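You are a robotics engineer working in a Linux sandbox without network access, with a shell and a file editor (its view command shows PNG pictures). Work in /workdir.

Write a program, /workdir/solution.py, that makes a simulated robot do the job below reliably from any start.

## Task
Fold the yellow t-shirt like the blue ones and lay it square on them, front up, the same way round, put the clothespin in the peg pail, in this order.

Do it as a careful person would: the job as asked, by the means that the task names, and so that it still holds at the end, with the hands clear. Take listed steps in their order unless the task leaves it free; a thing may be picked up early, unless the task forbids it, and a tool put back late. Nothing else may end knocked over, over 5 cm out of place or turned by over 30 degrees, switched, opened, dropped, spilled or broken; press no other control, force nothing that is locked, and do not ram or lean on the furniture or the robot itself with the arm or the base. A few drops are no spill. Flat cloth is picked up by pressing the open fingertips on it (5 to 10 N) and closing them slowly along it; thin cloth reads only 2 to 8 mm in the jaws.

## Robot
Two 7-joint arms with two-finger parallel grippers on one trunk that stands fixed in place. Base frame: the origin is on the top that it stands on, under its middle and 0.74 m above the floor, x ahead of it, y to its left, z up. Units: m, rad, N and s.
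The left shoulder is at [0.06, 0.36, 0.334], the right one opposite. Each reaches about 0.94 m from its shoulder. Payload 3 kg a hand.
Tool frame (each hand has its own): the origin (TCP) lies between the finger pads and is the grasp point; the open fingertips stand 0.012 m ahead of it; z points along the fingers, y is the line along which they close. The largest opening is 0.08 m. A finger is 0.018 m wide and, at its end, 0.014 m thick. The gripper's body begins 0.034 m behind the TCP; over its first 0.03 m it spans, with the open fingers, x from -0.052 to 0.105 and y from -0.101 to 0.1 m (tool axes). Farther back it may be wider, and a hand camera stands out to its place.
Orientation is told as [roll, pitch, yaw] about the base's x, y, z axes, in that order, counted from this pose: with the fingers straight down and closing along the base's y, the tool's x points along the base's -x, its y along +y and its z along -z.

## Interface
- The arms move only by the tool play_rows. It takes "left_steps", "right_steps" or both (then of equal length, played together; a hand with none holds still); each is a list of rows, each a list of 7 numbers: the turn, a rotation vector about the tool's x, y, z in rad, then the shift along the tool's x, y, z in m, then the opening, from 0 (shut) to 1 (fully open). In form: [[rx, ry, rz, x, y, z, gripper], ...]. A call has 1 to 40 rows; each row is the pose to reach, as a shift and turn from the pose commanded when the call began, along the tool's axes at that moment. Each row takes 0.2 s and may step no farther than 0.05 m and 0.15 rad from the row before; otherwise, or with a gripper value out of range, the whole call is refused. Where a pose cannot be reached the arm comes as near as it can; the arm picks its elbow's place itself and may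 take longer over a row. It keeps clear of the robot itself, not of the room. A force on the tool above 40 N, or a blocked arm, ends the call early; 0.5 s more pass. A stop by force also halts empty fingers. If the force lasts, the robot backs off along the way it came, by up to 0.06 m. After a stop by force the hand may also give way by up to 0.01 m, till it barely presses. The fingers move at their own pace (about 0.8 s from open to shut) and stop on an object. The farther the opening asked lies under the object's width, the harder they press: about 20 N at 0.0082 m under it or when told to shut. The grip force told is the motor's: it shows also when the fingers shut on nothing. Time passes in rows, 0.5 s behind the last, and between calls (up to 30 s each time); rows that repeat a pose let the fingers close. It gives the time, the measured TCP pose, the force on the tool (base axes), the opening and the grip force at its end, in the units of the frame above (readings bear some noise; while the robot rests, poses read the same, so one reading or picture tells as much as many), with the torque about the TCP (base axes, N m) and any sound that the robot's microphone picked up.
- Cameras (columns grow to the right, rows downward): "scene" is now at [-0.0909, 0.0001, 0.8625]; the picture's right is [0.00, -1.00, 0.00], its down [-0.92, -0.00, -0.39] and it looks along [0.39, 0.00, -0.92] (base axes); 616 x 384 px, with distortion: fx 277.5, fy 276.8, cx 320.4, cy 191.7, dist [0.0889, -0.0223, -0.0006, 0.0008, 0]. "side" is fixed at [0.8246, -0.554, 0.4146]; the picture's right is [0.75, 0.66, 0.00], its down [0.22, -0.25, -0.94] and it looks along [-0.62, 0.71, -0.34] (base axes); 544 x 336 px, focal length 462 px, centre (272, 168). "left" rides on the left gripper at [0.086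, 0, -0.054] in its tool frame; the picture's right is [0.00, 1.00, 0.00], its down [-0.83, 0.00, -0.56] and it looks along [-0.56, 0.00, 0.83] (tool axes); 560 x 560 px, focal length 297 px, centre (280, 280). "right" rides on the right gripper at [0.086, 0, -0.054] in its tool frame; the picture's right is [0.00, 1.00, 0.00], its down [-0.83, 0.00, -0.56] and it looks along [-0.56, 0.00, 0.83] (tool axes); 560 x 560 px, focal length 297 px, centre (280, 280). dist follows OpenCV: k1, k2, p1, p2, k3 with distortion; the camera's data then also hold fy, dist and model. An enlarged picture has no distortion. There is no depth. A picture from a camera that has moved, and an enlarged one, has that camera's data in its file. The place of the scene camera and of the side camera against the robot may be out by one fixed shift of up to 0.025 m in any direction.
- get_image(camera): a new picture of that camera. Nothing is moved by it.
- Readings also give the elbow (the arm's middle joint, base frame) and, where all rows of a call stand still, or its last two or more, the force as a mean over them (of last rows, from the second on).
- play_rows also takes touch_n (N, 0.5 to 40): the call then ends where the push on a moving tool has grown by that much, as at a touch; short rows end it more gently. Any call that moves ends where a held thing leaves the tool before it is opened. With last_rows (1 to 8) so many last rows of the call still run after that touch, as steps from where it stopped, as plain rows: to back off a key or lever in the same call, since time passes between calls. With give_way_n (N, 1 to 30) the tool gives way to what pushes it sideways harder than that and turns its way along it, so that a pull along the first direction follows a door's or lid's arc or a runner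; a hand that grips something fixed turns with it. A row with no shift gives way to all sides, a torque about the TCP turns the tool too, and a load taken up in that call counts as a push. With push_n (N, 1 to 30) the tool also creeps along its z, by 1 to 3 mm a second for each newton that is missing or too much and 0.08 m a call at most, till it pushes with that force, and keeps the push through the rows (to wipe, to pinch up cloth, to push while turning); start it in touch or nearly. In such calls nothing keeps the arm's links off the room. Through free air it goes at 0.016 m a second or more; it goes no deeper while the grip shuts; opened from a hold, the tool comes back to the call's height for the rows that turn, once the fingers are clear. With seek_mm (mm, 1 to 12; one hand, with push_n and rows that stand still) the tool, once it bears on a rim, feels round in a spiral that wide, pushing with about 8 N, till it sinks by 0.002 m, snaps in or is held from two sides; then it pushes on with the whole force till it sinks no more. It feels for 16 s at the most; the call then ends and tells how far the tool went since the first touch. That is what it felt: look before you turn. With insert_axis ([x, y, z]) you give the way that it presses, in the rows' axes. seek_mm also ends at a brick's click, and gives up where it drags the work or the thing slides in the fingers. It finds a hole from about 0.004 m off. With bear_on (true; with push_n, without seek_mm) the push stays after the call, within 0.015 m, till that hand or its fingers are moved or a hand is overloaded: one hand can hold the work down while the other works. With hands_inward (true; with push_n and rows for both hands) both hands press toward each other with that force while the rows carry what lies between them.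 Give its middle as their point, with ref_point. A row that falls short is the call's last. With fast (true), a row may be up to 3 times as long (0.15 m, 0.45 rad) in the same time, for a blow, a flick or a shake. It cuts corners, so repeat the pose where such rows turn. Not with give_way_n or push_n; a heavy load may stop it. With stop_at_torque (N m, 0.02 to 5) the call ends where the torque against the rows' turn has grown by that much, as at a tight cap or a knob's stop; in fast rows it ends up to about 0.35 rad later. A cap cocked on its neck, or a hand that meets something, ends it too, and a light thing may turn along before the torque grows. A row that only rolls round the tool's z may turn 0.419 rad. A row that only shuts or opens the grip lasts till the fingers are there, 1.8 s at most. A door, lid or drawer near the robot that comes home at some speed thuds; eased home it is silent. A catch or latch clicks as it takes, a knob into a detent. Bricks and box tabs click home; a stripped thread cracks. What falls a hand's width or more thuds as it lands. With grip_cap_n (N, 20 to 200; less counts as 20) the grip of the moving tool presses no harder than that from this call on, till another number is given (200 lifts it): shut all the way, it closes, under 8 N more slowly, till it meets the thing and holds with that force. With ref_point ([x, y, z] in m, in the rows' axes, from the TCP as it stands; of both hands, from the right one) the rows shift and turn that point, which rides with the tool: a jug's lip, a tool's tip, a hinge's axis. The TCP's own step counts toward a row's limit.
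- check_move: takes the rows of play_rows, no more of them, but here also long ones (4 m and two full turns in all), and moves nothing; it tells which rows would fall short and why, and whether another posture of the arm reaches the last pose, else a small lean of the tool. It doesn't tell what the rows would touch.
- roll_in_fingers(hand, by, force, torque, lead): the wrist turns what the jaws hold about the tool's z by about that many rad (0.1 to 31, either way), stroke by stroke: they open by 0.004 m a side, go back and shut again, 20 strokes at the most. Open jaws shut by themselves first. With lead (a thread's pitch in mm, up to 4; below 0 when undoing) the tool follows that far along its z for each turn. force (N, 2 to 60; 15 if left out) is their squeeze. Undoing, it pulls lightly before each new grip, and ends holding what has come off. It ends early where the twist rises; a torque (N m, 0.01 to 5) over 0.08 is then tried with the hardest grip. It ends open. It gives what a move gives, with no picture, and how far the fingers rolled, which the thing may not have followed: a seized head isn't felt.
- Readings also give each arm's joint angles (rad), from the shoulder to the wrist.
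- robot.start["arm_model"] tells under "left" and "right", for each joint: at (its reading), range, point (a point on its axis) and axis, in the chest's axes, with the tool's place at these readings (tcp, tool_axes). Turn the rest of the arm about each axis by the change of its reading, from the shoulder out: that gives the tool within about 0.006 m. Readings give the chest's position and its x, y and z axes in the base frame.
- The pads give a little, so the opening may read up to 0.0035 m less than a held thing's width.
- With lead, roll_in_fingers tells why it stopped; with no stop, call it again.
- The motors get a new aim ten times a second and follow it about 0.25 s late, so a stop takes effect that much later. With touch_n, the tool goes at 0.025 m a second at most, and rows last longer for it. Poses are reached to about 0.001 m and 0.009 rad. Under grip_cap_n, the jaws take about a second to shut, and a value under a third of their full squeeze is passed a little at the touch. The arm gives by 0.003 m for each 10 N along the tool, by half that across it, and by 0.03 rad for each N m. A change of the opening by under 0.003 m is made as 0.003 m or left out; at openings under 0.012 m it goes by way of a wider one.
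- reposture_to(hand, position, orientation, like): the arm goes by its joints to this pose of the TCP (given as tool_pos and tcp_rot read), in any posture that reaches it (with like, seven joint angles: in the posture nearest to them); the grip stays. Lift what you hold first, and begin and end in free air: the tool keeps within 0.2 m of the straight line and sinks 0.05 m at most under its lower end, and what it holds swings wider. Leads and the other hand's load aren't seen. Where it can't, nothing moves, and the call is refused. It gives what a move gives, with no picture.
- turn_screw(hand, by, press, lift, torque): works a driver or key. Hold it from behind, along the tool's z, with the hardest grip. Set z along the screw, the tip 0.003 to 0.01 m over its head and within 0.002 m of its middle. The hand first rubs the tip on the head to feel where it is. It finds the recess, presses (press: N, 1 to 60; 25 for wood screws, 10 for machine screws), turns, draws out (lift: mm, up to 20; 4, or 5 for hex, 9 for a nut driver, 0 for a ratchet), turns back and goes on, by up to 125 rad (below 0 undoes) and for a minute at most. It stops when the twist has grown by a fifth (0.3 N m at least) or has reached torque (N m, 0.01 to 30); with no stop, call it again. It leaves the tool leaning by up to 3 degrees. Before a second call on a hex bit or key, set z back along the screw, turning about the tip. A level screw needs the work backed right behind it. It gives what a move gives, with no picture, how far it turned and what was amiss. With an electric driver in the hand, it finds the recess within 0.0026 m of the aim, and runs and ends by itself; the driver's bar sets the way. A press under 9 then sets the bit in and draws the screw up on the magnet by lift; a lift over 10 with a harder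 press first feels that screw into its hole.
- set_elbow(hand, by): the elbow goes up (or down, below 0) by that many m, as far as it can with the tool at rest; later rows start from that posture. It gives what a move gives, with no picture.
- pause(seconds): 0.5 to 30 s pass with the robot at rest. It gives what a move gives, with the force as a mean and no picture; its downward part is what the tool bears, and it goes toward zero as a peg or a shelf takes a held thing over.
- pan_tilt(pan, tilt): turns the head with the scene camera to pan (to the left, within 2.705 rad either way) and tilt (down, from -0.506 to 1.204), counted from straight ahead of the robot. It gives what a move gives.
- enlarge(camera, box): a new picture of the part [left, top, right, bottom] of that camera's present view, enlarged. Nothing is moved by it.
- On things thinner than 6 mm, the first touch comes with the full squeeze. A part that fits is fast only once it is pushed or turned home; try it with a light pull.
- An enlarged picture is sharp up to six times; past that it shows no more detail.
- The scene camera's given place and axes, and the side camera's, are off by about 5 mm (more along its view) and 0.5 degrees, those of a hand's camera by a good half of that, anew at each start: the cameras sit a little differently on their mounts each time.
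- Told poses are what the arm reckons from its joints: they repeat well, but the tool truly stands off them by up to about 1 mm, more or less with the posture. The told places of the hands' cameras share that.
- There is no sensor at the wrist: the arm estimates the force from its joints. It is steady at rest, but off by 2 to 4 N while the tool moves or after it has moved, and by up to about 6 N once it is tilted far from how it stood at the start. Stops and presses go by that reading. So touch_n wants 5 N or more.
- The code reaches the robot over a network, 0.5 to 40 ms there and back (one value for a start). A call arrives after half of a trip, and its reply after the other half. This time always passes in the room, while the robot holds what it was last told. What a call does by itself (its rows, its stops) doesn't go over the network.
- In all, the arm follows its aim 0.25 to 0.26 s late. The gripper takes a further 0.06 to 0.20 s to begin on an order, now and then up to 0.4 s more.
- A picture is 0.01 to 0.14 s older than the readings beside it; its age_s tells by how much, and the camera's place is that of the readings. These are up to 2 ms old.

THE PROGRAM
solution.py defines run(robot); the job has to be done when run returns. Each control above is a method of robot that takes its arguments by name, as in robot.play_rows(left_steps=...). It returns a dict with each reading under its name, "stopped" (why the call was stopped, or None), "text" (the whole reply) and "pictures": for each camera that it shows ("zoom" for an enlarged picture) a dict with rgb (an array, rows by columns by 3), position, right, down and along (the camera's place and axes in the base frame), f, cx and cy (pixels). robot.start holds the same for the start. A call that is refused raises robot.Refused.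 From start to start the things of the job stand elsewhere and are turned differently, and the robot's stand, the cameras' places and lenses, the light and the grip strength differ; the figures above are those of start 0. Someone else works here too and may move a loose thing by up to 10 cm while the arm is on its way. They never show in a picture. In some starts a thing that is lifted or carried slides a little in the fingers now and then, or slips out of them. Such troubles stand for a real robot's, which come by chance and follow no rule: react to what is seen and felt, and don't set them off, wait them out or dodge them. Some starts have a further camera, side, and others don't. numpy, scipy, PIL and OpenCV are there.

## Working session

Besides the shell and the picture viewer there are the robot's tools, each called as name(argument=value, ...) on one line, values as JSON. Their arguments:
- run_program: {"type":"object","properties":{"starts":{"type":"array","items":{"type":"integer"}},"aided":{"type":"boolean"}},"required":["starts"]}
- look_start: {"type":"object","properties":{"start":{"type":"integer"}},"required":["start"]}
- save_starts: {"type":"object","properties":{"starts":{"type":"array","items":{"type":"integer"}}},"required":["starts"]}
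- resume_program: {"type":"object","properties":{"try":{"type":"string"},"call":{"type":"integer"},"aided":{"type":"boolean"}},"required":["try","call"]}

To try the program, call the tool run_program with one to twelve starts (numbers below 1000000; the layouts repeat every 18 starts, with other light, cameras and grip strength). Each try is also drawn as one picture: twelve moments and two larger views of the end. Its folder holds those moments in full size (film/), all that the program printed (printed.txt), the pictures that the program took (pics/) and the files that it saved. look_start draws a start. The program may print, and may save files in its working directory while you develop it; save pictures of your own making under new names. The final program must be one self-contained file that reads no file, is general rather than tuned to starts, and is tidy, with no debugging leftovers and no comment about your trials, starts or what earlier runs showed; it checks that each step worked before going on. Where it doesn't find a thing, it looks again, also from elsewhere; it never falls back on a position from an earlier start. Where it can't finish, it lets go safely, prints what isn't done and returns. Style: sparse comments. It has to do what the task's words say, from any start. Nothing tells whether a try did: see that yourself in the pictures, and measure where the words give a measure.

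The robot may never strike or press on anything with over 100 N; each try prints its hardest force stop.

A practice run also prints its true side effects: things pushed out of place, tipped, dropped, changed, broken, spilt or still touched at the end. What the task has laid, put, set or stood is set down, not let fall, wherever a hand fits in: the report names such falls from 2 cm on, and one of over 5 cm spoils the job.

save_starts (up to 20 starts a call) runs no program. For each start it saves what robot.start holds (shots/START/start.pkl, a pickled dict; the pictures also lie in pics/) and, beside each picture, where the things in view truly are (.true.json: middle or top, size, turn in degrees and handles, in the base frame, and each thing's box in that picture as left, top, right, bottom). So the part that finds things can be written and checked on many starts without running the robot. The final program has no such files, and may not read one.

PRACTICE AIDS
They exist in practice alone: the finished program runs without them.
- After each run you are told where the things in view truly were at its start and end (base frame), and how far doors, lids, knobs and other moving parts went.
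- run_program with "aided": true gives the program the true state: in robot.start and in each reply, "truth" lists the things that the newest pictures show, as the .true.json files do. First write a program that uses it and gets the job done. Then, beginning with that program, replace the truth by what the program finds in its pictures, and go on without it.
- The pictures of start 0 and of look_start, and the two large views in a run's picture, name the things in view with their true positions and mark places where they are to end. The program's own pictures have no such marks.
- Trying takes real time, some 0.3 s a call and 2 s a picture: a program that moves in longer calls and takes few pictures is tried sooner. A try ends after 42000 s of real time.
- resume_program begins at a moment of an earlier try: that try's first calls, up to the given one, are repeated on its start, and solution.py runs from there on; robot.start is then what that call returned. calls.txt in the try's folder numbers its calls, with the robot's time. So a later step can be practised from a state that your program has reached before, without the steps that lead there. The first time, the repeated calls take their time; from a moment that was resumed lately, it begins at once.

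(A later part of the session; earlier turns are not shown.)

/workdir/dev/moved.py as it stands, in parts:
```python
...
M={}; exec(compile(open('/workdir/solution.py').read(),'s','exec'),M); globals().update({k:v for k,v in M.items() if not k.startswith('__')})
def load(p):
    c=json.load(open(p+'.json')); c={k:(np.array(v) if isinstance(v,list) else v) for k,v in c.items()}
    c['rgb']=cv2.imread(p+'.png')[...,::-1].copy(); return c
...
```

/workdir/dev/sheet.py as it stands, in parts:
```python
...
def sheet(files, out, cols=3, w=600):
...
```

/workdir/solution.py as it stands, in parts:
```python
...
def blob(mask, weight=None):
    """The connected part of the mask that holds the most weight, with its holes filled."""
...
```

```bash
cd /workdir/runs; ls | sed 's/_start.*//' | sort | uniq -c | tail -20; ls 034_start57; ls 034_start57/pics | head -150 | tr '\n' ' '; grep -n "snap\|show\|## la" 034_start57/log.txt; cat 034_start57/pics/$(ls 034_start57/pics | grep json | sed -n 20p); head -30 034_start57/calls.txt
```

```text
      1 014
      4 015
      3 016
      6 017
      8 018
     10 019
     10 020
     10 021
      6 022
     10 023
     12 024
     12 026
      4 027
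      4 028
      4 029
     10 030
      6 031
      6 032
      3 033
     12 034
calls.txt
cams_01_shirt.pkl
cams_03_turned.pkl
cams_05_strip.pkl
cams_08_bundle.pkl
cams_15_laid.pkl
film
film.png
log.txt
pics
printed.txt
show_01_shirt.png
show_03_turned.png
show_05_strip.png
show_08_bundle.png
show_15_laid.png
snap_02_pinched.png
snap_04_pinched.png
snap_06_pinched.png
snap_07_half_over.png
snap_09_folded.png
snap_10_pinched.png
snap_11_peel.png
snap_12_above_pile.png
snap_13_on_pile.png
snap_14_after.png
snap_16_done.png
snap_17_pin_grasped.png
snap_18_over_pail.png
solution.py
000_left.json 000_left.png 000_right.json 000_right.png 000_scene.json 000_scene.png 000_side.json 000_side.png 002_scene.json 002_scene.png 005_left.json 005_left.png 006_right.json 006_right.png 011_left.json 011_left.png 012_right.json 012_right.png 016_side.json 016_side.png 017_left.json 017_left.png 018_right.json 018_right.png 029_left.json 029_left.png 030_right.json 030_right.png 035_left.json 035_left.png 036_right.json 036_right.png 041_side.json 041_side.png 042_left.json 042_left.png 043_right.json 043_right.png 049_left.json 049_left.png 050_right.json 050_right.png 056_left.json 056_left.png 057_right.json 057_right.png 061_side.json 061_side.png 062_left.json 062_left.png 063_right.json 063_right.png 067_side.json 067_side.png 068_left.json 068_left.png 069_right.json 069_right.png 078_left.json 078_left.png 079_right.json 079_right.png 086_left.json 086_left.png 087_right.json 087_right.png 088_side.json 088_side.png 089_left.json 089_left.png 090_right.json 090_right.png 095_left.json 095_left.png 096_right.json 096_right.png 100_side.json 100_side.png 101_left.json 101_left.png 102_right.json 102_right.png 105_left.json 105_left.png 106_right.json 106_right.png 107_side.json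 107_side.png 108_left.json 108_left.png 109_right.json 109_right.png 112_side.json 112_side.png 113_left.json 113_left.png 114_right.json 114_right.png 115_left.json 115_left.png 116_right.json 116_right.png 120_side.json 120_side.png 121_left.json 121_left.png 122_right.json 122_right.png 125_side.json 125_side.png 126_left.json 126_left.png 127_right.json 127_right.png 128_scene.json 128_scene.png 131_left.json 131_left.png 132_right.json 132_right.png 133_side.json 133_side.png 134_left.json 134_left.png 135_right.json 135_right.png 137_scene.json 137_scene.png 138_left.json 138_left.png 139_right.json 139_right.png 147_right.json 147_right.png 153_side.json 153_side.png 154_left.json 154_left.png 155_right.json 155_right.png 161_right.json 161_right.png 162_side.json 162_side.png 163_left.json 163_left.png 164_right.json 164_right.png 171_right.json 171_right.png 9:-- show 1 shirt frame [0.176, -0.12] 350.5
28:-- snap 2 pinched
48:-- show 3 turned frame [0.6, -0.17] 145.0
64:-- snap 4 pinched
75:-- show 5 strip frame [0.434, -0.029] 326.0
93:-- snap 6 pinched
101:-- snap 7 half over
130:-- show 8 bundle frame [0.333, 0.042] 323.9
131:-- snap 9 folded
150:-- snap 10 pinched
158:-- snap 11 peel
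165:-- snap 12 above pile
167:## lay first=(0, 0, 0) beyond=0.000
172:-- snap 13 on pile
176:-- snap 14 after
184:-- show 15 laid frame [0.517, 0.277] 350.8
185:-- snap 16 done
186:## laid length=0.220 width=0.176 off=[0.005, 0.01] turn=7.632 pile=[0.21, 0.185] corner=0.030 square=False
219:-- snap 17 pin grasped
230:-- snap 18 over pail
{"position": [0.232, 0.1143, 0.405], "right": [0.5707, 0.8212, 0.0014], "down": [0.6768, -0.4711, 0.5656], "along": [0.4651, -0.3219, -0.8246], "f": 296.9, "cx": 280.0, "cy": 280.0, "age_s": 0.083}1 2.2 s play_rows
2 2.2 s get_image
3 2.4 s check_move
4 6.7 s play_rows
5 6.7 s get_image
6 6.8 s get_image
7 9.8 s check_move
8 13.6 s play_rows
9 14.7 s play_rows
10 14.8 s get_image
11 14.8 s get_image
12 16.1 s play_rows
13 19.1 s play_rows
14 19.1 s get_image
15 19.1 s get_image
16 19.1 s get_image
17 21.9 s play_rows
18 27.8 s play_rows
19 30.1 s play_rows
20 33.1 s play_rows
21 35.2 s play_rows
22 35.2 s check_move
23 37.8 s play_rows
24 37.8 s get_image
25 37.9 s get_image
26 38.2 s check_move
27 39.9 s play_rows
28 41.3 s play_rows
29 41.3 s get_image
30 41.4 s get_image
```

```bash
cd /workdir/dev; cat mock.py tiles.py truebox2.py; df -h /workdir | tail -1; nproc
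```

```text
import sys, os, io, contextlib, numpy as np, cv2
import cam as C
from scipy.spatial.transform import Rotation as Rot
src=open('/workdir/solution.py').read(); M={}; exec(compile(src,'solution.py','exec'),M)
globals().update({k:v for k,v in M.items() if not k.startswith('__')})
M['pin_in_pail']=lambda *a:True; M['keep']=lambda *a:None; M['snap']=lambda *a:None; M['show']=lambda *a:None; M['trace']=lambda *a:None
SHAPE=[(0,0),(-.012,.062),(.03,.155),(.088,.252),(.175,.207),(.16,.166),(.435,.1665)]
def stretch(hand,pose):
    along = axes_of(pose)[:, 2]; offset = pose[:3] - 0.207 * along - SHOULDER[hand]
    return np.hypot(offset @ along, np.linalg.norm(np.cross(offset, along)) - 0.088)
class Mock:
    mock=1
    def check_move(s,**k):
        assert all(len(v)<=40 for v in k.values()); return dict(text='every row is in reach')
    def reposture_to(s,hand,position,orientation,like):
        s.st=dict(s.st,**{hand+'_tool_pos':position,hand+'_tcp_rot':orientation}); return s.st
    class Refused(Exception): pass
    def __init__(s,i):
        s.start=C.start(i); s.t=C.truth(i); s.st={k:v for k,v in s.start.items() if k!='pictures'}; s.time=0
        c=np.array(s.t['shirt']['own_corners']); n=np.array(s.t['shirt']['neck']); f=Frame(n,heading((c[0]+c[1])/2-n))
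        s.cloth=[f.at(u,w,0.003) for u,w in SHAPE]+[f.at(u,-w,0.003) for u,w in SHAPE[::-1]]
        s.pile=Frame(s.t['pile']['centre'],np.radians(s.t['pile']['yaw']-90))
        v=View(s.start['pictures']['scene'],0); s.B=s.t['shirt']['neck'][1]>0.1
        s.worst={h:[9,0] for h in HANDS}; s.stage=''; s.log=[]; s.head=s.start['pictures']['scene']
    def cam(s,name):
        if name=='scene': c=dict(s.head)
        else:
            R=axes_of(np.r_[0,0,0,s.st[name+'_tcp_rot']]); p=np.array(s.st[name+'_tool_pos'])
            c=dict(position=p+R@[0.086,0,-0.054],right=R@[0,1,0],down=R@[-0.829,0,-0.559],along=R@[-0.559,0,0.829],f=297,cx=280,cy=280,rgb=np.zeros((560,560,3)))
        im=np.zeros(c['rgb'].shape,np.uint8); im[:]=(170,160,150)
        def poly(P,col):
            P=np.array(P,float); P=np.vstack([np.linspace(a,b,30) for a,b in zip(P,np.roll(P,-1,0))])
            d=P-c['position']; dep=np.maximum(d@c['along'],0.02)
            px=project(c,P) if c.get('dist') is not None else np.stack([280+297*(d@c['right'])/dep,280+297*(d@c['down'])/dep],-1)-0.5
            px=px[~((px[:,0]==-9)&(px[:,1]==-9))]
            if len(px)>2: cv2.fillPoly(im,[np.round(px*16).astype(np.int32)],col,cv2.LINE_AA,4)
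        T=Frame((0,0),np.radians(-46)) if s.B else Frame((0,0),0)
        poly([T.at(u,w) for u,w in ([(-.35,-.5),(.41,-.5),(.41,1),(-.35,1)] if s.B else [(-.09,-.72),(.665,-.72),(.665,.58),(-.09,.58)])],(105,130,112))
        poly([s.pile.at(a*.11,b*.087,0.04) for a,b in [(1,1),(1,-1),(-1,-1),(-1,1)]],(75,105,145))
        poly([s.pile.at(-.075+.015*np.cos(a),.04*np.sin(a),0.04) for a in np.arange(0,6.28,.5)],(45,65,90))
        pc=s.t['pail']['centre']
        for z in np.linspace(0,.085,9): poly([[pc[0]+(.045+z*.176)*np.cos(a),pc[1]+(.045+z*.176)*np.sin(a),z] for a in np.arange(0,6.28,.3)],(180,175,168))
        pf=Frame(s.t['pin']['centre'],np.radians(s.t['pin']['yaw']))
        poly([pf.at(a*.036,b*.006,0.008) for a,b in [(1,1),(1,-1),(-1,-1),(-1,1)]],(170,125,85))
        poly(s.cloth,(200,160,65)); c['rgb']=im; return c
    def get_image(s,camera): return dict(s.st,pictures={camera:s.cam(camera)})
    def play_rows(s,left_steps=None,right_steps=None,**kw):
        st=dict(s.st); seq={}
        for h,rows in (('left',left_steps),('right',right_steps)):
            p0=np.array(st[h+'_tool_pos']); R0=axes_of(np.r_[0,0,0,st[h+'_tcp_rot']])
            if not rows: seq[h]=[np.r_[p0,st[h+'_tcp_rot'],0]]*40; continue
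            assert len(rows)<=40; n=len(rows); pp,RR=p0,R0; seq[h]=[]
            for r in rows:
                p=p0+R0@r[3:6]; R=R0@Rot.from_rotvec(r[:3]).as_matrix()
                assert np.linalg.norm(p-pp)<=0.05 and Rot.from_matrix(RR.T@R).magnitude()<=0.15,(h,np.linalg.norm(p-pp),Rot.from_matrix(RR.T@R).magnitude())
                pp,RR=p,R; e=Rot.from_matrix(R@np.diag([-1.,1,-1])).as_euler('xyz'); P=np.r_[p,e,r[6]]; seq[h].append(P)
                d=stretch(h,P); rad=np.linalg.norm(from_foot(h,P)); rel=np.degrees(pose_at(h,p,e[2])[5]-heading(from_foot(h,P)))*(1 if h=='right' else -1)
                if d<0.225 or d>0.712 or rel<-110 or rel>200: s.log.append((s.stage,h,round(d,3),round(rad,3),round(rel),P[:6].round(2).tolist()))
            st[h+'_tool_pos']=list(p); st[h+'_tcp_rot']=list(e); st[h+'_opening']=max(0.011,r[6]*0.08)
        for a,b in list(zip(seq['left'],seq['right']))[:n]:
            g=min(np.linalg.norm(a[:3]-0.25*axes_of(a)[:,2]-b[:3]+0.25*axes_of(b)[:,2])-0.235,np.linalg.norm(a[:3]-b[:3])-0.12)
            if g<0: s.log.append((s.stage,'hands',round(g,3)))
        s.time+=0.2*n+0.5; st['time']=s.time; s.st=st; return st
def test(i):
    r=Mock(i); arms=Arms(r); room=Room(arms); job=Folding(arms,room); tid=Tidying(arms,room)
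    def stage(n,o=job): r.stage=n; t=r.time; getattr(o,n)(); return round(r.time-t,1)
    T=[stage('turn_over')]
    f,sd,h=job.strip,job.side,M['HALF']
    r.cloth=[f.at(u,sd*w,0.003) for u,w in SHAPE+[(.435,-h),(0.003,-h),(-.012,-.062)]]
    T+=[stage('fold_side')]
    r.cloth=[f.at(u,w,0.005) for u,w in [(0,0),(-.012,.062),(.003,h),(.435,h),(.435,-h),(.003,-h),(-.012,-.062)]]
    T+=[stage('fold_half')]
    r.cloth=[f.at(u,w,0.01) for u,w in [(.215,h),(.435,h),(.435,-h),(.215,-h)]]
    go=job.arms.let_go
    def lg(*a,**k):
        r.cloth=[r.pile.at(a_*.11,b*h,0.055) for a_,b in [(1,1),(1,-1),(-1,-1),(-1,1)]]; return go(*a,**k)
    job.arms.let_go=lg
    Folding.check_layers=lambda *a:None; M["truth"]=lambda *a:None
    T+=[stage('lay_on_pile'),stage('check_pile'),stage('put_away',tid)]
    room.withdraw()
    print(i,'times',T)
    seen={}
    for l in r.log: seen.setdefault(l[:2],[]).append(l)
    for k,v in seen.items(): print('    ',len(v),min(v,key=lambda l:l[2]) if v[0][2]<0.5 else max(v,key=lambda l:l[2]))
    return r,job
if __name__=='__main__':
    if len(sys.argv)>2 or len(sys.argv)==1: M['note']=lambda tag,**k: (note(tag,**k) if tag in os.environ.get('TAGS','').split() else None)
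    for i in ([int(a) for a in sys.argv[1:]] or range(18)): test(i)
import sys,glob,cv2,numpy as np
run,tag=sys.argv[1:3]; size=int(sys.argv[3]); cols=int(sys.argv[4]); T=[]
for s in sys.argv[5:]:
    for f in sorted(glob.glob(f'/workdir/runs/{run}_start{s}/s[hn]*_{tag}.png'))[:1 if tag=='bundle' else 9]:
        im=cv2.imread(f); im=cv2.resize(im,(size*im.shape[1]//im.shape[0],size),interpolation=cv2.INTER_AREA)
        cv2.putText(im,s,(5,size-8),0,0.8,(0,255,255),2); T.append(im)
W=max(t.shape[1] for t in T); T=[np.pad(t,((0,0),(0,W-t.shape[1]),(0,0))) for t in T]; T+=[T[0]*0]*(-len(T)%cols)
cv2.imwrite('/workdir/pics/sheet.png',np.vstack([np.hstack(T[i:i+cols]) for i in range(0,len(T),cols)]))
from moved import *
import re,sys
M['note']=lambda *a,**k:None
run=sys.argv[1]; rows=[]
def rect(c,f,z,R=0.14,N=420):
    s=np.linspace(-R,R,N); P=f.origin+s[:,None,None]*f.axes[0]+s[None,:,None]*f.axes[1]
    im=cv2.remap(c['rgb'],project(c,np.dstack([P,np.full(P.shape[:2],z)])),None,cv2.INTER_CUBIC)[...,::-1].copy()
    im=np.clip(255*(im/255.)**0.7,0,255).astype(np.uint8)
    k=lambda v:int(round((v+R)/(2*R)*(N-1)))
    cv2.rectangle(im,(k(-0.0945),k(-0.1145)),(k(0.0945),k(0.1145)),(0,0,255),1); return im
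for s in sys.argv[2:]:
    d=f'../runs/{run}_start{s}'; L=open(d+'/log.txt').read()
    T=[eval(x) for x in re.findall(r'## truth \w+ (\{.*\})',L)]; b=max([t for t in T if 'blue' in t['name']],key=lambda t:t['centre'][2])
    f=Frame(b['centre'],np.radians(b['yaw']-90))
    P=[p[:-4] for p in sorted(glob.glob(d+'/pics/*.png')) if '000_' not in p and ('left' in p or 'right' in p)]
    cams=[load(p) for p in P]; cs=pickle.load(open(sorted(glob.glob(d+'/cams_*bundle.pkl'))[0],'rb'))
    k=next(i for i,c in enumerate(cams) if c['rgb'].shape==cs[0]['rgb'].shape and (c['rgb']==cs[0]['rgb']).all())
    laid=pickle.load(open(sorted(glob.glob(d+'/cams_*laid.pkl'))[-1],'rb'))
    im=np.hstack([rect(c,f,0.056,N=330) for c in laid]); cv2.putText(im,s,(5,22),0,0.8,(0,255,255),2); rows.append(im)
rows+=[rows[0]*0]*(-len(rows)%3)
cv2.imwrite('../pics/sheet.png',np.vstack([np.hstack(rows[i:i+3]) for i in range(0,len(rows),3)]))
/dev/vda        252G  6.7G   75G   9% /
2
```

```bash
cd /workdir/dev; cat moved.py | head -30; python3 - <<'E'
import cv2,numpy as np
d='/workdir/runs/034_start57/pics/'
ims=[cv2.imread(d+n+'.png') for n in ['113_left','114_right','121_left','122_right']]
d='/workdir/runs/034_start57/pics/'
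cv2.imwrite('/workdir/pics/sheet.png',np.vstack([np.hstack(ims[:2]),np.hstack(ims[2:])]))
E
for r in 030 031 032 033 034; do for d in ../runs/${r}_start*; do echo -n "$(basename $d) "; grep -h "## variant" $d/log.txt | tr '\n' ' ' | sed 's/## variant var=//'; grep -h "## laid" $d/log.txt | cut -c9-80; done; done
```

```text
import sys, json, glob, pickle, numpy as np, cv2
M={}; exec(compile(open('/workdir/solution.py').read(),'s','exec'),M); globals().update({k:v for k,v in M.items() if not k.startswith('__')})
def load(p):
    c=json.load(open(p+'.json')); c={k:(np.array(v) if isinstance(v,list) else v) for k,v in c.items()}
    c['rgb']=cv2.imread(p+'.png')[...,::-1].copy(); return c
def tile(run,cams,pics,z):
    mask=cloth_in([View(c,z) for c in pickle.load(open(f'../runs/{run}/{cams}.pkl','rb'))]); out=[]
    outside=clearance(mask)
    for p in pics:
        c=load(f'../runs/{run}/pics/{p}'); v=View(c,z); im=c['rgb'][...,::-1].copy()
        near=distance_from(c['position'])<0.28
        for m,col in ((v.yellow&(outside>0.014)&(outside<0.1)&near,(0,0,255)),(v.table&(outside<-0.014)&near,(255,0,0)),(np.abs(outside)<0.0025,(255,0,255))):
            px=project(c,np.column_stack([GRID[m],np.full(m.sum(),z)]))
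            for q in px: cv2.circle(im,(int(q[0]),int(q[1])),1,col,-1)
        out.append(cv2.resize(im,(420,420)))
    return np.hstack(out)
if __name__=='__main__':
    a=tile('019_start0','cams_03_turned',['030_left','031_right'],0.003)
    b=tile('019_start9','cams_01_shirt',['009_left','010_right'],0.003)
    cv2.imwrite('../pics/sheet.png',np.vstack([a,b]))
030_start36 {'COLLAR_LANDS': 0.05, 'PLEAT': 0.056} 030_start38 {'COLLAR_LANDS': 0.05, 'PLEAT': 0.056} 030_start39 {'COLLAR_LANDS': 0.05, 'PLEAT': 0.056} 030_start41 {'COLLAR_LANDS': 0.043, 'PLEAT': 0.06} 030_start43 {'COLLAR_LANDS': 0.05, 'PLEAT': 0.056} 030_start46 {'COLLAR_LANDS': 0.05, 'PLEAT': 0.056} 030_start48 {'COLLAR_LANDS': 0.043, 'PLEAT': 0.06} 030_start51 {'COLLAR_LANDS': 0.043, 'PLEAT': 0.06} 030_start52 {'COLLAR_LANDS': 0.05, 'PLEAT': 0.056} 030_start53 {'COLLAR_LANDS': 0.043, 'PLEAT': 0.06} 031_start36 {'COLLAR_LANDS': 0.05, 'PLEAT': 0.056} 031_start41 {'COLLAR_LANDS': 0.043, 'PLEAT': 0.06} 031_start46 {'COLLAR_LANDS': 0.05, 'PLEAT': 0.056} 031_start51 {'COLLAR_LANDS': 0.043, 'PLEAT': 0.06} 031_start52 {'COLLAR_LANDS': 0.05, 'PLEAT': 0.056} 031_start53 {'COLLAR_LANDS': 0.043, 'PLEAT': 0.06} 032_start36 {'COLLAR_LANDS': 0.05, 'PLEAT': 0.056} 032_start41 {'COLLAR_LANDS': 0.043, 'PLEAT': 0.06} 032_start46 {'COLLAR_LANDS': 0.05, 'PLEAT': 0.056} 032_start51 {'COLLAR_LANDS': 0.043, 'PLEAT': 0.06} 032_start52 {'COLLAR_LANDS': 0.05, 'PLEAT': 0.056} 032_start53 {'COLLAR_LANDS': 0.043, 'PLEAT': 0.06} 033_start36 {'COLLAR_LANDS': 0.05, 'PLEAT': 0.056} 033_start39 {'COLLAR_LANDS': 0.05, 'PLEAT': 0.056} 033_start53 {'COLLAR_LANDS': 0.043, 'PLEAT': 0.06} 034_start54 {'COLLAR_LANDS': 0.05, 'PLEAT': 0.056} length=0.223 width=0.185 off=[0.002, 0.002] turn=2.754 pile=[0.212, 0.18
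034_start56 {'COLLAR_LANDS': 0.043, 'PLEAT': 0.06} length=0.211 width=0.181 off=[0.003, -0.003] turn=-0.295 pile=[0.212, 0.
034_start57 {'COLLAR_LANDS': 0.05, 'PLEAT': 0.056} length=0.220 width=0.176 off=[0.005, 0.01] turn=7.632 pile=[0.21, 0.185]
034_start59 {'COLLAR_LANDS': 0.05, 'PLEAT': 0.056} length=0.218 width=0.179 off=[-0.0, 0.004] turn=3.679 pile=[0.212, 0.187
034_start61 {'COLLAR_LANDS': 0.043, 'PLEAT': 0.06} length=0.215 width=0.178 off=[-0.005, -0.001] turn=-4.995 pile=[0.216, 0
034_start62 {'COLLAR_LANDS': 0.043, 'PLEAT': 0.06} length=0.217 width=0.182 off=[0.002, 0.007] turn=5.025 pile=[0.212, 0.18
034_start64 {'COLLAR_LANDS': 0.043, 'PLEAT': 0.06} length=0.208 width=0.176 off=[-0.002, -0.007] turn=-4.874 pile=[0.211, 0
034_start65 {'COLLAR_LANDS': 0.043, 'PLEAT': 0.06} length=0.209 width=0.181 off=[0.003, 0.0] turn=4.829 pile=[0.212, 0.186]
034_start66 {'COLLAR_LANDS': 0.05, 'PLEAT': 0.056} length=0.208 width=0.178 off=[-0.002, -0.001] turn=3.096 pile=[0.214, 0.
034_start69 {'COLLAR_LANDS': 0.05, 'PLEAT': 0.056} length=0.213 width=0.177 off=[-0.0, -0.0] turn=0.635 pile=[0.208, 0.183]
034_start70 {'COLLAR_LANDS': 0.043, 'PLEAT': 0.06} length=0.211 width=0.175 off=[0.003, 0.005] turn=4.945 pile=[0.212, 0.18
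034_start71 {'COLLAR_LANDS': 0.043, 'PLEAT': 0.06} length=0.211 width=0.182 off=[0.004, -0.004] turn=-0.187 pile=[0.211, 0.
```

View /workdir/pics/sheet.png

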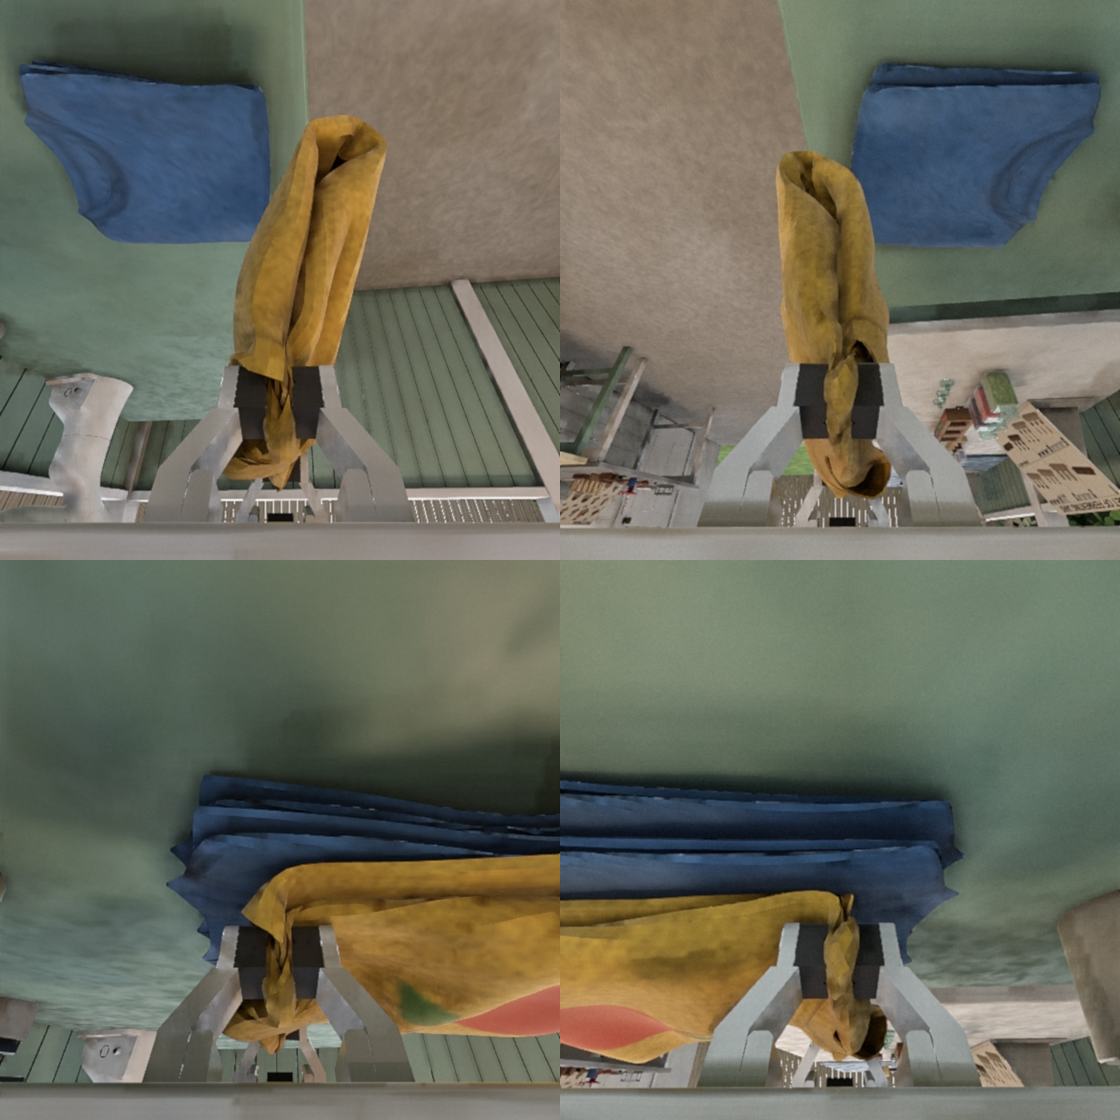

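```bash
cd /workdir/dev; cat > hang.py <<'E'
from moved import *
import re,os
M['note']=lambda *a,**k:None
def yellow(c):
    p=np.log(cv2.GaussianBlur(c['rgb'].astype(np.float32),(0,0),1.2)+3); r,g,b=cv2.split(p)
    m=(r-b>0.75)&(g-(r+b)/2>0.15)&(r>g)
    return blob(m)
def match(d,tag):
    f=sorted(glob.glob(d+f'/snap_*_{tag}.png'))
    if not f: return None
    im=cv2.imread(f[-1])[:,-336:]; best=(1e9,)
    for p in sorted(glob.glob(d+'/pics/*_right.png')):
        e=np.abs(cv2.resize(cv2.imread(p),(336,336),interpolation=cv2.INTER_AREA).astype(int)-im).mean()
        if e<best[0]: best=(e,p)
    n=int(os.path.basename(best[1])[:3])
    return [f'{d}/pics/{n-1:03d}_left',f'{d}/pics/{n:03d}_right']
if __name__=='__main__':
    out=[]
    for d in sorted(glob.glob('../runs/0[23]*_start*')):
        if not os.path.exists(d+'/log.txt'): continue
        L=open(d+'/log.txt').read(); m=re.findall(r'## laid length=(\S+) width=(\S+) off=(\[.*?\]) turn=(\S+)',L)
        if not m: continue
        P=match(d,'above_pile'); Q=match(d,'on_pile')
        if P is None: continue
        src=open(d+'/solution.py').read(); la=re.findall(r'LAY_AHEAD = ([^#\n]*)',src)
        out.append(dict(d=d,P=P,Q=Q,turn=float(m[-1][3]),off=eval(m[-1][2]),la=la,var=re.findall(r'## variant var=(.*)',L),side=re.findall(r'side=(\S+)',L)[:1],lay=re.findall(r'## lay first=(.*?\))',L)))
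        print(out[-1]['d'],out[-1]['turn'],la,out[-1]['var'],out[-1]['side'],out[-1]['lay'])
    pickle.dump(out,open('hang.pkl','wb'))
E
time python3 hang.py
```

```text
../runs/020_start10 -3.251 [] [] ['-1'] ['(0, 0.012)']
../runs/020_start4 -3.39 [] [] ['1'] ['(0, 0)']
../runs/021_start0 5.224 [] [] ['1'] ['(0, 0, 0)']
../runs/021_start10 -4.598 [] [] ['-1'] ['(0, 0.012, 0.016)']
../runs/021_start11 -4.799 [] [] ['-1'] ['(0.2, 0.004, 0)']
../runs/021_start13 -2.826 [] [] ['-1'] ['(0, 0, 0)']
../runs/021_start2 -1.689 [] [] ['-1'] ['(0, 0, 0)']
../runs/021_start3 -1.881 [] [] ['1'] ['(0, 0, 0)']
../runs/021_start7 -3.706 [] [] ['-1'] ['(0, 0, 0)']
../runs/021_start8 -3.549 [] [] ['1'] ['(0, 0, 0)']
../runs/023_start0 8.794 ['0.005, 0.001, 0.045  '] [] ['1'] ['(0, 0, 0)']
../runs/023_start1 2.069 ['0.005, 0.001, 0.045  '] [] ['1'] ['(0, 0, 0)']
../runs/023_start12 2.872 ['0.005, 0.001, 0.045  '] [] ['1'] ['(0, 0, 0)']
../runs/023_start15 -2.963 ['0.005, 0.001, 0.045  '] [] ['-1'] ['(0, 0, 0)']
../runs/023_start16 -2.631 ['0.005, 0.001, 0.045  '] [] ['-1'] ['(0, 0, 0)']
../runs/023_start17 2.743 ['0.005, 0.001, 0.045  '] [] ['1'] ['(0, 0, 0)']
../runs/023_start5 1.118 ['0.005, 0.001, 0.045  '] [] ['1'] ['(0, 0, 0)']
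../runs/023_start6 1.803 ['0.005, 0.001, 0.045  '] [] ['1'] ['(0, 0, 0)']
../runs/023_start9 -1.228 ['0.005, 0.001, 0.045  '] [] ['1'] ['(0, 0, 0)']
../runs/024_start0 2.022 ['0.005, 0.001, 0.045  '] ["{'behind': 0.0005, 'drift': 1.0, 'collar': ((0, 0, 0.02), (0.012, 0.003, 0.02), (0.035, 0.006, 0.02), (0.064, 0.004, 0.02), (0.068, 0.03, 0.02))}"] ['1'] ['(0, 0, 0)']
../runs/024_start14 -2.324 ['0.005, 0.001, 0.045  '] ["{'behind': 0.0005, 'drift': 1.0, 'collar': ((0, 0, 0.02), (0.012, 0.003, 0.02), (0.035, 0.006, 0.02), (0.064, 0.004, 0.02), (0.068, 0.03, 0.02))}"] ['1'] ['(0, 0, 0)']
../runs/024_start15 1.449 ['0.005, 0.001, 0.045  '] ["{'behind': 0.0005, 'drift': 1.0, 'collar': ((0, 0, 0.02), (0.012, 0.003, 0.02), (0.035, 0.006, 0.02), (0.064, 0.004, 0.02), (0.068, 0.03, 0.02))}"] ['-1'] ['(0, 0, 0)']
../runs/024_start16 -0.422 ['0.005, 0.001, 0.045  '] ["{'behind': 0.0005, 'drift': 1.0, 'collar': ((0, 0, 0.02), (0.012, 0.003, 0.02), (0.035, 0.006, 0.02), (0.064, 0.004, 0.02), (0.068, 0.03, 0.02))}"] ['-1'] ['(0, 0, 0)']
../runs/024_start18 1.363 ['0.005, 0.001, 0.045  '] ["{'behind': 0.0005, 'drift': 1.0, 'collar': ((0, 0, 0.02), (0.012, 0.003, 0.02), (0.035, 0.008, 0.02), (0.04, 0.03, 0.02), (0.03, 0.05, 0.02), (-0.02, 0.05, 0.012), (-0.02, 0.002, 0.012), (-0.008, 0.002, 0.04), (0.008, 0.002, 0.078), (0.012, 0.03, 0.078))}"] ['1'] ['(0, 0, 0)']
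../runs/024_start25 2.929 ['0.005, 0.001, 0.045  '] ["{'behind': 0.0005, 'drift': 1.0, 'collar': ((0, 0, 0.02), (0.012, 0.003, 0.02), (0.035, 0.008, 0.02), (0.04, 0.03, 0.02), (0.03, 0.05, 0.02), (-0.02, 0.05, 0.012), (-0.02, 0.002, 0.012), (-0.008, 0.002, 0.04), (0.008, 0.002, 0.078), (0.012, 0.03, 0.078))}"] ['-1'] ['(0.1, 0, 0)']
../runs/024_start33 3.652 ['0.005, 0.001, 0.045  '] ["{'behind': 0.0005, 'drift': 1.0, 'collar': ((0, 0, 0.02), (0.012, 0.003, 0.02), (0.035, 0.008, 0.02), (0.04, 0.03, 0.02), (0.03, 0.05, 0.02), (-0.02, 0.05, 0.012), (-0.02, 0.002, 0.012), (-0.008, 0.002, 0.04), (0.008, 0.002, 0.078), (0.012, 0.03, 0.078))}"] ['-1'] ['(0, 0, 0)']
../runs/024_start34 2.344 ['0.005, 0.001, 0.045  '] ["{'behind': 0.0005, 'drift': 1.0, 'collar': ((0, 0, 0.02), (0.012, 0.003, 0.02), (0.035, 0.008, 0.02), (0.04, 0.03, 0.02), (0.03, 0.05, 0.02), (-0.02, 0.05, 0.012), (-0.02, 0.002, 0.012), (-0.008, 0.002, 0.04), (0.008, 0.002, 0.078), (0.012, 0.03, 0.078))}"] ['-1'] ['(0, 0, 0)']
../runs/024_start35 -3.027 ['0.005, 0.001, 0.045  '] ["{'behind': 0.0005, 'drift': 1.0, 'collar': ((0, 0, 0.02), (0.012, 0.003, 0.02), (0.035, 0.008, 0.02), (0.04, 0.03, 0.02), (0.03, 0.05, 0.02), (-0.02, 0.05, 0.012), (-0.02, 0.002, 0.012), (-0.008, 0.002, 0.04), (0.008, 0.002, 0.078), (0.012, 0.03, 0.078))}"] ['1'] ['(0, 0, 0)']
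../runs/024_start5 1.703 ['0.005, 0.001, 0.045  '] ["{'behind': 0.0005, 'drift': 1.0, 'collar': ((0, 0, 0.02), (0.012, 0.003, 0.02), (0.035, 0.008, 0.02), (0.04, 0.03, 0.02), (0.03, 0.05, 0.02), (-0.02, 0.05, 0.012), (-0.02, 0.002, 0.012), (-0.008, 0.002, 0.04), (0.008, 0.002, 0.078), (0.012, 0.03, 0.078))}"] ['1'] ['(0, 0, 0)']
../runs/026_start36 -0.341 ['0.005, 0.001, 0.045  '] ["{'pile': ((0.02, 0.05, 0.02), (-0.03, 0.05, 0.012), (-0.03, -0.003, 0.012), (-0.018, -0.003, 0.04), (0.0020000000000000018, -0.003, 0.078), (0.005999999999999998, 0.03, 0.078)), 'apart': 0}"] ['1'] ['(0, 0, 0)']
../runs/026_start37 1.172 ['0.005, 0.001, 0.045  '] ["{'pile': ((0.02, 0.05, 0.02), (-0.03, 0.05, 0.012), (-0.03, 0.003, 0.012), (-0.018, 0.003, 0.04), (0.0020000000000000018, 0.003, 0.078), (0.005999999999999998, 0.03, 0.078)), 'apart': 0}"] ['1'] ['(0, 0, 0)']
../runs/026_start38 0.352 ['0.005, 0.001, 0.045  '] ["{'pile': ((0.02, 0.05, 0.02), (-0.03, 0.05, 0.012), (-0.03, 0.003, 0.012), (-0.018, 0.003, 0.04), (0.0020000000000000018, 0.003, 0.078), (0.005999999999999998, 0.03, 0.078)), 'apart': 0}"] ['-1'] ['(0, 0, 0)']
../runs/026_start39 2.526 ['0.005, 0.001, 0.045  '] ["{'pile': ((0.02, 0.05, 0.02), (-0.03, 0.05, 0.012), (-0.03, -0.003, 0.012), (-0.018, -0.003, 0.04), (0.0020000000000000018, -0.003, 0.078), (0.005999999999999998, 0.03, 0.078)), 'apart': 0}"] ['1'] ['(0, 0, 0)']
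../runs/026_start40 -2.13 ['0.005, 0.001, 0.045  '] ["{'pile': ((0.02, 0.05, 0.02), (-0.03, 0.05, 0.012), (-0.03, 0.003, 0.012), (-0.018, 0.003, 0.04), (0.0020000000000000018, 0.003, 0.078), (0.005999999999999998, 0.03, 0.078)), 'apart': 0}"] ['1'] ['(0, 0, 0)']
../runs/026_start43 -1.849 ['0.005, 0.001, 0.045  '] ["{'pile': ((0.02, 0.05, 0.02), (-0.03, 0.05, 0.012), (-0.03, 0.0, 0.012), (-0.018, 0.0, 0.04), (0.0020000000000000018, 0.0, 0.078), (0.005999999999999998, 0.03, 0.078)), 'apart': 0.02}"] ['-1'] ['(0.1, 0, 0)']
../runs/026_start44 1.816 ['0.005, 0.001, 0.045  '] ["{'pile': ((0.02, 0.05, 0.02), (-0.03, 0.05, 0.012), (-0.03, -0.003, 0.012), (-0.018, -0.003, 0.04), (0.0020000000000000018, -0.003, 0.078), (0.005999999999999998, 0.03, 0.078)), 'apart': 0}"] ['1'] ['(0, 0, 0)']
../runs/026_start45 4.413 ['0.005, 0.001, 0.045  '] ["{'pile': ((0.02, 0.05, 0.02), (-0.03, 0.05, 0.012), (-0.03, 0.0, 0.012), (-0.018, 0.0, 0.04), (0.0020000000000000018, 0.0, 0.078), (0.005999999999999998, 0.03, 0.078)), 'apart': 0.02}"] ['1'] ['(0, 0, 0)']
../runs/026_start48 2.753 ['0.005, 0.001, 0.045  '] ["{'pile': ((0.02, 0.05, 0.02), (-0.03, 0.05, 0.012), (-0.03, 0.003, 0.012), (-0.018, 0.003, 0.04), (0.0020000000000000018, 0.003, 0.078), (0.005999999999999998, 0.03, 0.078)), 'apart': 0}"] ['1'] ['(0, 0, 0)']
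../runs/026_start49 -1.033 ['0.005, 0.001, 0.045  '] ["{'pile': ((0.02, 0.05, 0.02), (-0.03, 0.05, 0.012), (-0.03, 0.0, 0.012), (-0.018, 0.0, 0.04), (0.0020000000000000018, 0.0, 0.078), (0.005999999999999998, 0.03, 0.078)), 'apart': 0.02}"] ['-1'] ['(0, 0, 0)']
../runs/026_start52 -4.259 ['0.005, 0.001, 0.045  '] ["{'pile': ((0.02, 0.05, 0.02), (-0.03, 0.05, 0.012), (-0.03, 0.0, 0.012), (-0.018, 0.0, 0.04), (0.0020000000000000018, 0.0, 0.078), (0.005999999999999998, 0.03, 0.078)), 'apart': 0.02}"] ['-1'] ['(0, 0, 0)']
../runs/026_start53 4.89 ['0.005, 0.001, 0.045  '] ["{'pile': ((0.02, 0.05, 0.02), (-0.03, 0.05, 0.012), (-0.03, -0.003, 0.012), (-0.018, -0.003, 0.04), (0.0020000000000000018, -0.003, 0.078), (0.005999999999999998, 0.03, 0.078)), 'apart': 0}"] ['1'] ['(0, 0, 0)']
../runs/034_start54 2.754 ['0.007, 0.001, 0.045  '] ["{'COLLAR_LANDS': 0.05, 'PLEAT': 0.056}"] ['1'] ['(0, 0, 0)']
../runs/034_start56 -0.295 ['0.007, 0.001, 0.045  '] ["{'COLLAR_LANDS': 0.043, 'PLEAT': 0.06}"] ['-1'] ['(0, 0, 0)']
../runs/034_start57 7.632 ['0.007, 0.001, 0.045  '] ["{'COLLAR_LANDS': 0.05, 'PLEAT': 0.056}"] ['1'] ['(0, 0, 0)']
../runs/034_start59 3.679 ['0.007, 0.001, 0.045  '] ["{'COLLAR_LANDS': 0.05, 'PLEAT': 0.056}"] ['1'] ['(0, 0, 0)']
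../runs/034_start61 -4.995 ['0.007, 0.001, 0.045  '] ["{'COLLAR_LANDS': 0.043, 'PLEAT': 0.06}"] ['-1'] ['(0.1, 0, 0)']
../runs/034_start62 5.025 ['0.007, 0.001, 0.045  '] ["{'COLLAR_LANDS': 0.043, 'PLEAT': 0.06}"] ['1'] ['(0, 0, 0)']
../runs/034_start64 -4.874 ['0.007, 0.001, 0.045  '] ["{'COLLAR_LANDS': 0.043, 'PLEAT': 0.06}"] ['-1'] ['(0, 0.008, 0)']
../runs/034_start65 4.829 ['0.007, 0.001, 0.045  '] ["{'COLLAR_LANDS': 0.043, 'PLEAT': 0.06}"] ['-1'] ['(0.2, 0.008, 0)']
../runs/034_start66 3.096 ['0.007, 0.001, 0.045  '] ["{'COLLAR_LANDS': 0.05, 'PLEAT': 0.056}"] ['1'] ['(0, 0, 0)']
../runs/034_start69 0.635 ['0.007, 0.001, 0.045  '] ["{'COLLAR_LANDS': 0.05, 'PLEAT': 0.056}"] ['-1'] ['(0, 0, 0)']
../runs/034_start70 4.945 ['0.007, 0.001, 0.045  '] ["{'COLLAR_LANDS': 0.043, 'PLEAT': 0.06}"] ['-1'] ['(0, 0, 0)']
../runs/034_start71 -0.187 ['0.007, 0.001, 0.045  '] ["{'COLLAR_LANDS': 0.043, 'PLEAT': 0.06}"] ['1'] ['(0, 0, 0)']
real	0m38.701s
user	0m34.712s
sys	0m1.577s
```

```bash
cd /workdir/dev; cat > hang2.py <<'E'
from hang import *
D=pickle.load(open('hang.pkl','rb')); X=[]
def tcp(c):
    r,d,a=c['right'],c['down'],c['along']
    x=-0.829*d-0.559*a; z=-0.559*d+0.829*a
    return c['position']-0.086*x+0.054*z
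for e in D:
    cs=[load(p) for p in e['P']]; T=np.array([tcp(c) for c in cs]); mid=T.mean(0); ax=T[0]-T[1]; sp=np.linalg.norm(ax[:2]); ax=np.append(ax[:2]/sp,0); fw=np.array([ax[1],-ax[0],0])
    tips=[]
    for c in cs:
        m=yellow(c); rr,cc=np.nonzero(m); k=rr<rr.min()+8
        ray=c['along']+c['right']*(cc[k].mean()-280)/c['f']+c['down']*(rr.min()-280)/c['f']
        p=c['position']+ray*((mid[2]-0.175-c['position'][2])/ray[2])-mid
        tips.append((p@fw,p@ax))
    tips=np.array(tips); la=0.045 if e['la'] else 0
    raw=e['turn']-np.degrees(la)
    X.append([raw,tips[:,1].mean(),tips[0,0]-tips[1,0],tips[0,1]-tips[1,1],T[0,2]-T[1,2],int(e['side'][0]),e['lay'][0].replace(' ','') in('(0,0,0)','(0,0)')])
    print(e['d'][8:],'%6.1f'%raw,np.round(X[-1][1:5],3),e['side'],e['lay'])
X=np.array(X,float)
for name,k in (('all',np.ones(len(X),bool)),('plain',X[:,6]>0)):
  for cols in ([1],[1,2],[1,5],[1,2,5],[1,2,3,5]):
    A=np.column_stack([X[k][:,cols],np.ones(k.sum())]); w=np.linalg.lstsq(A,X[k,0],rcond=None)[0]
    print(name,cols,w.round(2),'std',X[k,0].std().round(2),'res',(A@w-X[k,0]).std().round(2),'max',np.abs(A@w-X[k,0]).max().round(1))
E
python3 hang2.py
```

```text
020_start10   -3.3 [0.003 0.009 0.169 0.003] ['-1'] ['(0, 0.012)']
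020_start4   -3.4 [-0.005 -0.005  0.16   0.001] ['1'] ['(0, 0)']
021_start0    5.2 [-0.048  0.032  0.118  0.002] ['1'] ['(0, 0, 0)']
021_start10   -4.6 [-0.003  0.014  0.183  0.001] ['-1'] ['(0, 0.012, 0.016)']
021_start11   -4.8 [ 0.01  -0.003  0.119  0.002] ['-1'] ['(0.2, 0.004, 0)']
021_start13   -2.8 [-0.008 -0.002  0.169  0.   ] ['-1'] ['(0, 0, 0)']
021_start2   -1.7 [-0.011  0.025  0.174  0.001] ['-1'] ['(0, 0, 0)']
021_start3   -1.9 [ 0.009 -0.022  0.147  0.001] ['1'] ['(0, 0, 0)']
021_start7   -3.7 [ 0.007 -0.014  0.113  0.003] ['-1'] ['(0, 0, 0)']
021_start8   -3.5 [-0.006 -0.007  0.182 -0.   ] ['1'] ['(0, 0, 0)']
023_start0    6.2 [0.044 0.061 0.196 0.001] ['1'] ['(0, 0, 0)']
023_start1   -0.5 [0.002 0.007 0.172 0.002] ['1'] ['(0, 0, 0)']
023_start12    0.3 [ 0.012 -0.001  0.154  0.001] ['1'] ['(0, 0, 0)']
023_start15   -5.5 [-0.011 -0.014  0.166  0.001] ['-1'] ['(0, 0, 0)']
023_start16   -5.2 [-0.019 -0.026  0.137 -0.   ] ['-1'] ['(0, 0, 0)']
023_start17    0.2 [0.002 0.004 0.171 0.001] ['1'] ['(0, 0, 0)']
023_start5   -1.5 [0.006 0.016 0.15  0.001] ['1'] ['(0, 0, 0)']
023_start6   -0.8 [ 0.006 -0.025  0.173  0.001] ['1'] ['(0, 0, 0)']
023_start9   -3.8 [-0.006 -0.021  0.175 -0.   ] ['1'] ['(0, 0, 0)']
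024_start0   -0.6 [-0.004  0.004  0.157  0.001] ['1'] ['(0, 0, 0)']
024_start14   -4.9 [ 0.015 -0.011  0.124  0.003] ['1'] ['(0, 0, 0)']
024_start15   -1.1 [ 0.003 -0.008  0.17   0.002] ['-1'] ['(0, 0, 0)']
024_start16   -3.0 [-0.008  0.013  0.145  0.003] ['-1'] ['(0, 0, 0)']
024_start18   -1.2 [ 0.003 -0.002  0.143  0.003] ['1'] ['(0, 0, 0)']
024_start25    0.4 [ 0.016 -0.002  0.126  0.002] ['-1'] ['(0.1, 0, 0)']
024_start33    1.1 [ 0.005 -0.018  0.147  0.   ] ['-1'] ['(0, 0, 0)']
024_start34   -0.2 [-0.002  0.037  0.148  0.004] ['-1'] ['(0, 0, 0)']
024_start35   -5.6 [-0.01  -0.03   0.159  0.002] ['1'] ['(0, 0, 0)']
024_start5   -0.9 [ 0.011 -0.017  0.135  0.002] ['1'] ['(0, 0, 0)']
026_start36   -2.9 [ 0.011 -0.039  0.143  0.002] ['1'] ['(0, 0, 0)']
026_start37   -1.4 [-0.001 -0.015  0.151 -0.001] ['1'] ['(0, 0, 0)']
026_start38   -2.2 [-0.008  0.009  0.165  0.002] ['-1'] ['(0, 0, 0)']
026_start39   -0.1 [ 0.    -0.009  0.167 -0.   ] ['1'] ['(0, 0, 0)']
026_start40   -4.7 [-0.004 -0.02   0.146  0.001] ['1'] ['(0, 0, 0)']
026_start43   -4.4 [ 0.006 -0.001  0.108  0.002] ['-1'] ['(0.1, 0, 0)']
026_start44   -0.8 [ 0.011 -0.01   0.146 -0.   ] ['1'] ['(0, 0, 0)']
026_start45    1.8 [0.007 0.008 0.171 0.002] ['1'] ['(0, 0, 0)']
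026_start48    0.2 [ 0.006 -0.004  0.155  0.002] ['1'] ['(0, 0, 0)']
026_start49   -3.6 [-0.013 -0.009  0.165 -0.002] ['-1'] ['(0, 0, 0)']
026_start52   -6.8 [-0.005  0.008  0.154  0.003] ['-1'] ['(0, 0, 0)']
026_start53    2.3 [0.005 0.014 0.164 0.002] ['1'] ['(0, 0, 0)']
034_start54    0.2 [-0.001  0.014  0.172  0.002] ['1'] ['(0, 0, 0)']
034_start56   -2.9 [-0.002 -0.017  0.162  0.004] ['-1'] ['(0, 0, 0)']
034_start57    5.1 [0.01  0.011 0.155 0.001] ['1'] ['(0, 0, 0)']
034_start59    1.1 [ 0.004  0.006  0.172 -0.   ] ['1'] ['(0, 0, 0)']
034_start61   -7.6 [0.007 0.007 0.111 0.003] ['-1'] ['(0.1, 0, 0)']
034_start62    2.4 [ 0.011 -0.003  0.155  0.001] ['1'] ['(0, 0, 0)']
034_start64   -7.5 [-0.011  0.006  0.151  0.   ] ['-1'] ['(0, 0.008, 0)']
034_start65    2.3 [0.007 0.054 0.104 0.   ] ['-1'] ['(0.2, 0.008, 0)']
034_start66    0.5 [-0.003 -0.007  0.146  0.   ] ['1'] ['(0, 0, 0)']
034_start69   -1.9 [ 0.008 -0.014  0.128  0.001] ['-1'] ['(0, 0, 0)']
034_start70    2.4 [0.015 0.008 0.12  0.   ] ['-1'] ['(0, 0, 0)']
034_start71   -2.8 [-0.004 -0.022  0.154  0.002] ['1'] ['(0, 0, 0)']
all [1] [69.65 -1.64] std 3.05 res 2.93 max 10.2
all [1, 2] [57.61 72.19 -1.59] std 3.05 res 2.59 max 7.3
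all [1, 5] [57.16  1.1  -1.77] std 3.05 res 2.72 max 8.6
all [1, 2, 5] [40.04 84.11  1.37 -1.74] std 3.05 res 2.23 max 5.5
all [1, 2, 3, 5] [39.43 84.64 -4.84  1.4  -1.  ] std 3.05 res 2.22 max 5.5
plain [1] [69.04 -1.23] std 2.85 res 2.71 max 9.8
plain [1, 2] [56.38 87.27 -0.99] std 2.85 res 2.18 max 6.3
plain [1, 5] [55.18  0.82 -1.49] std 2.85 res 2.61 max 8.5
plain [1, 2, 5] [40.04 90.33  0.94 -1.29] std 2.85 res 2.0 max 5.2
plain [1, 2, 3, 5] [ 42.19  94.96 -21.21   1.     1.99] std 2.85 res 1.97 max 5.1
```

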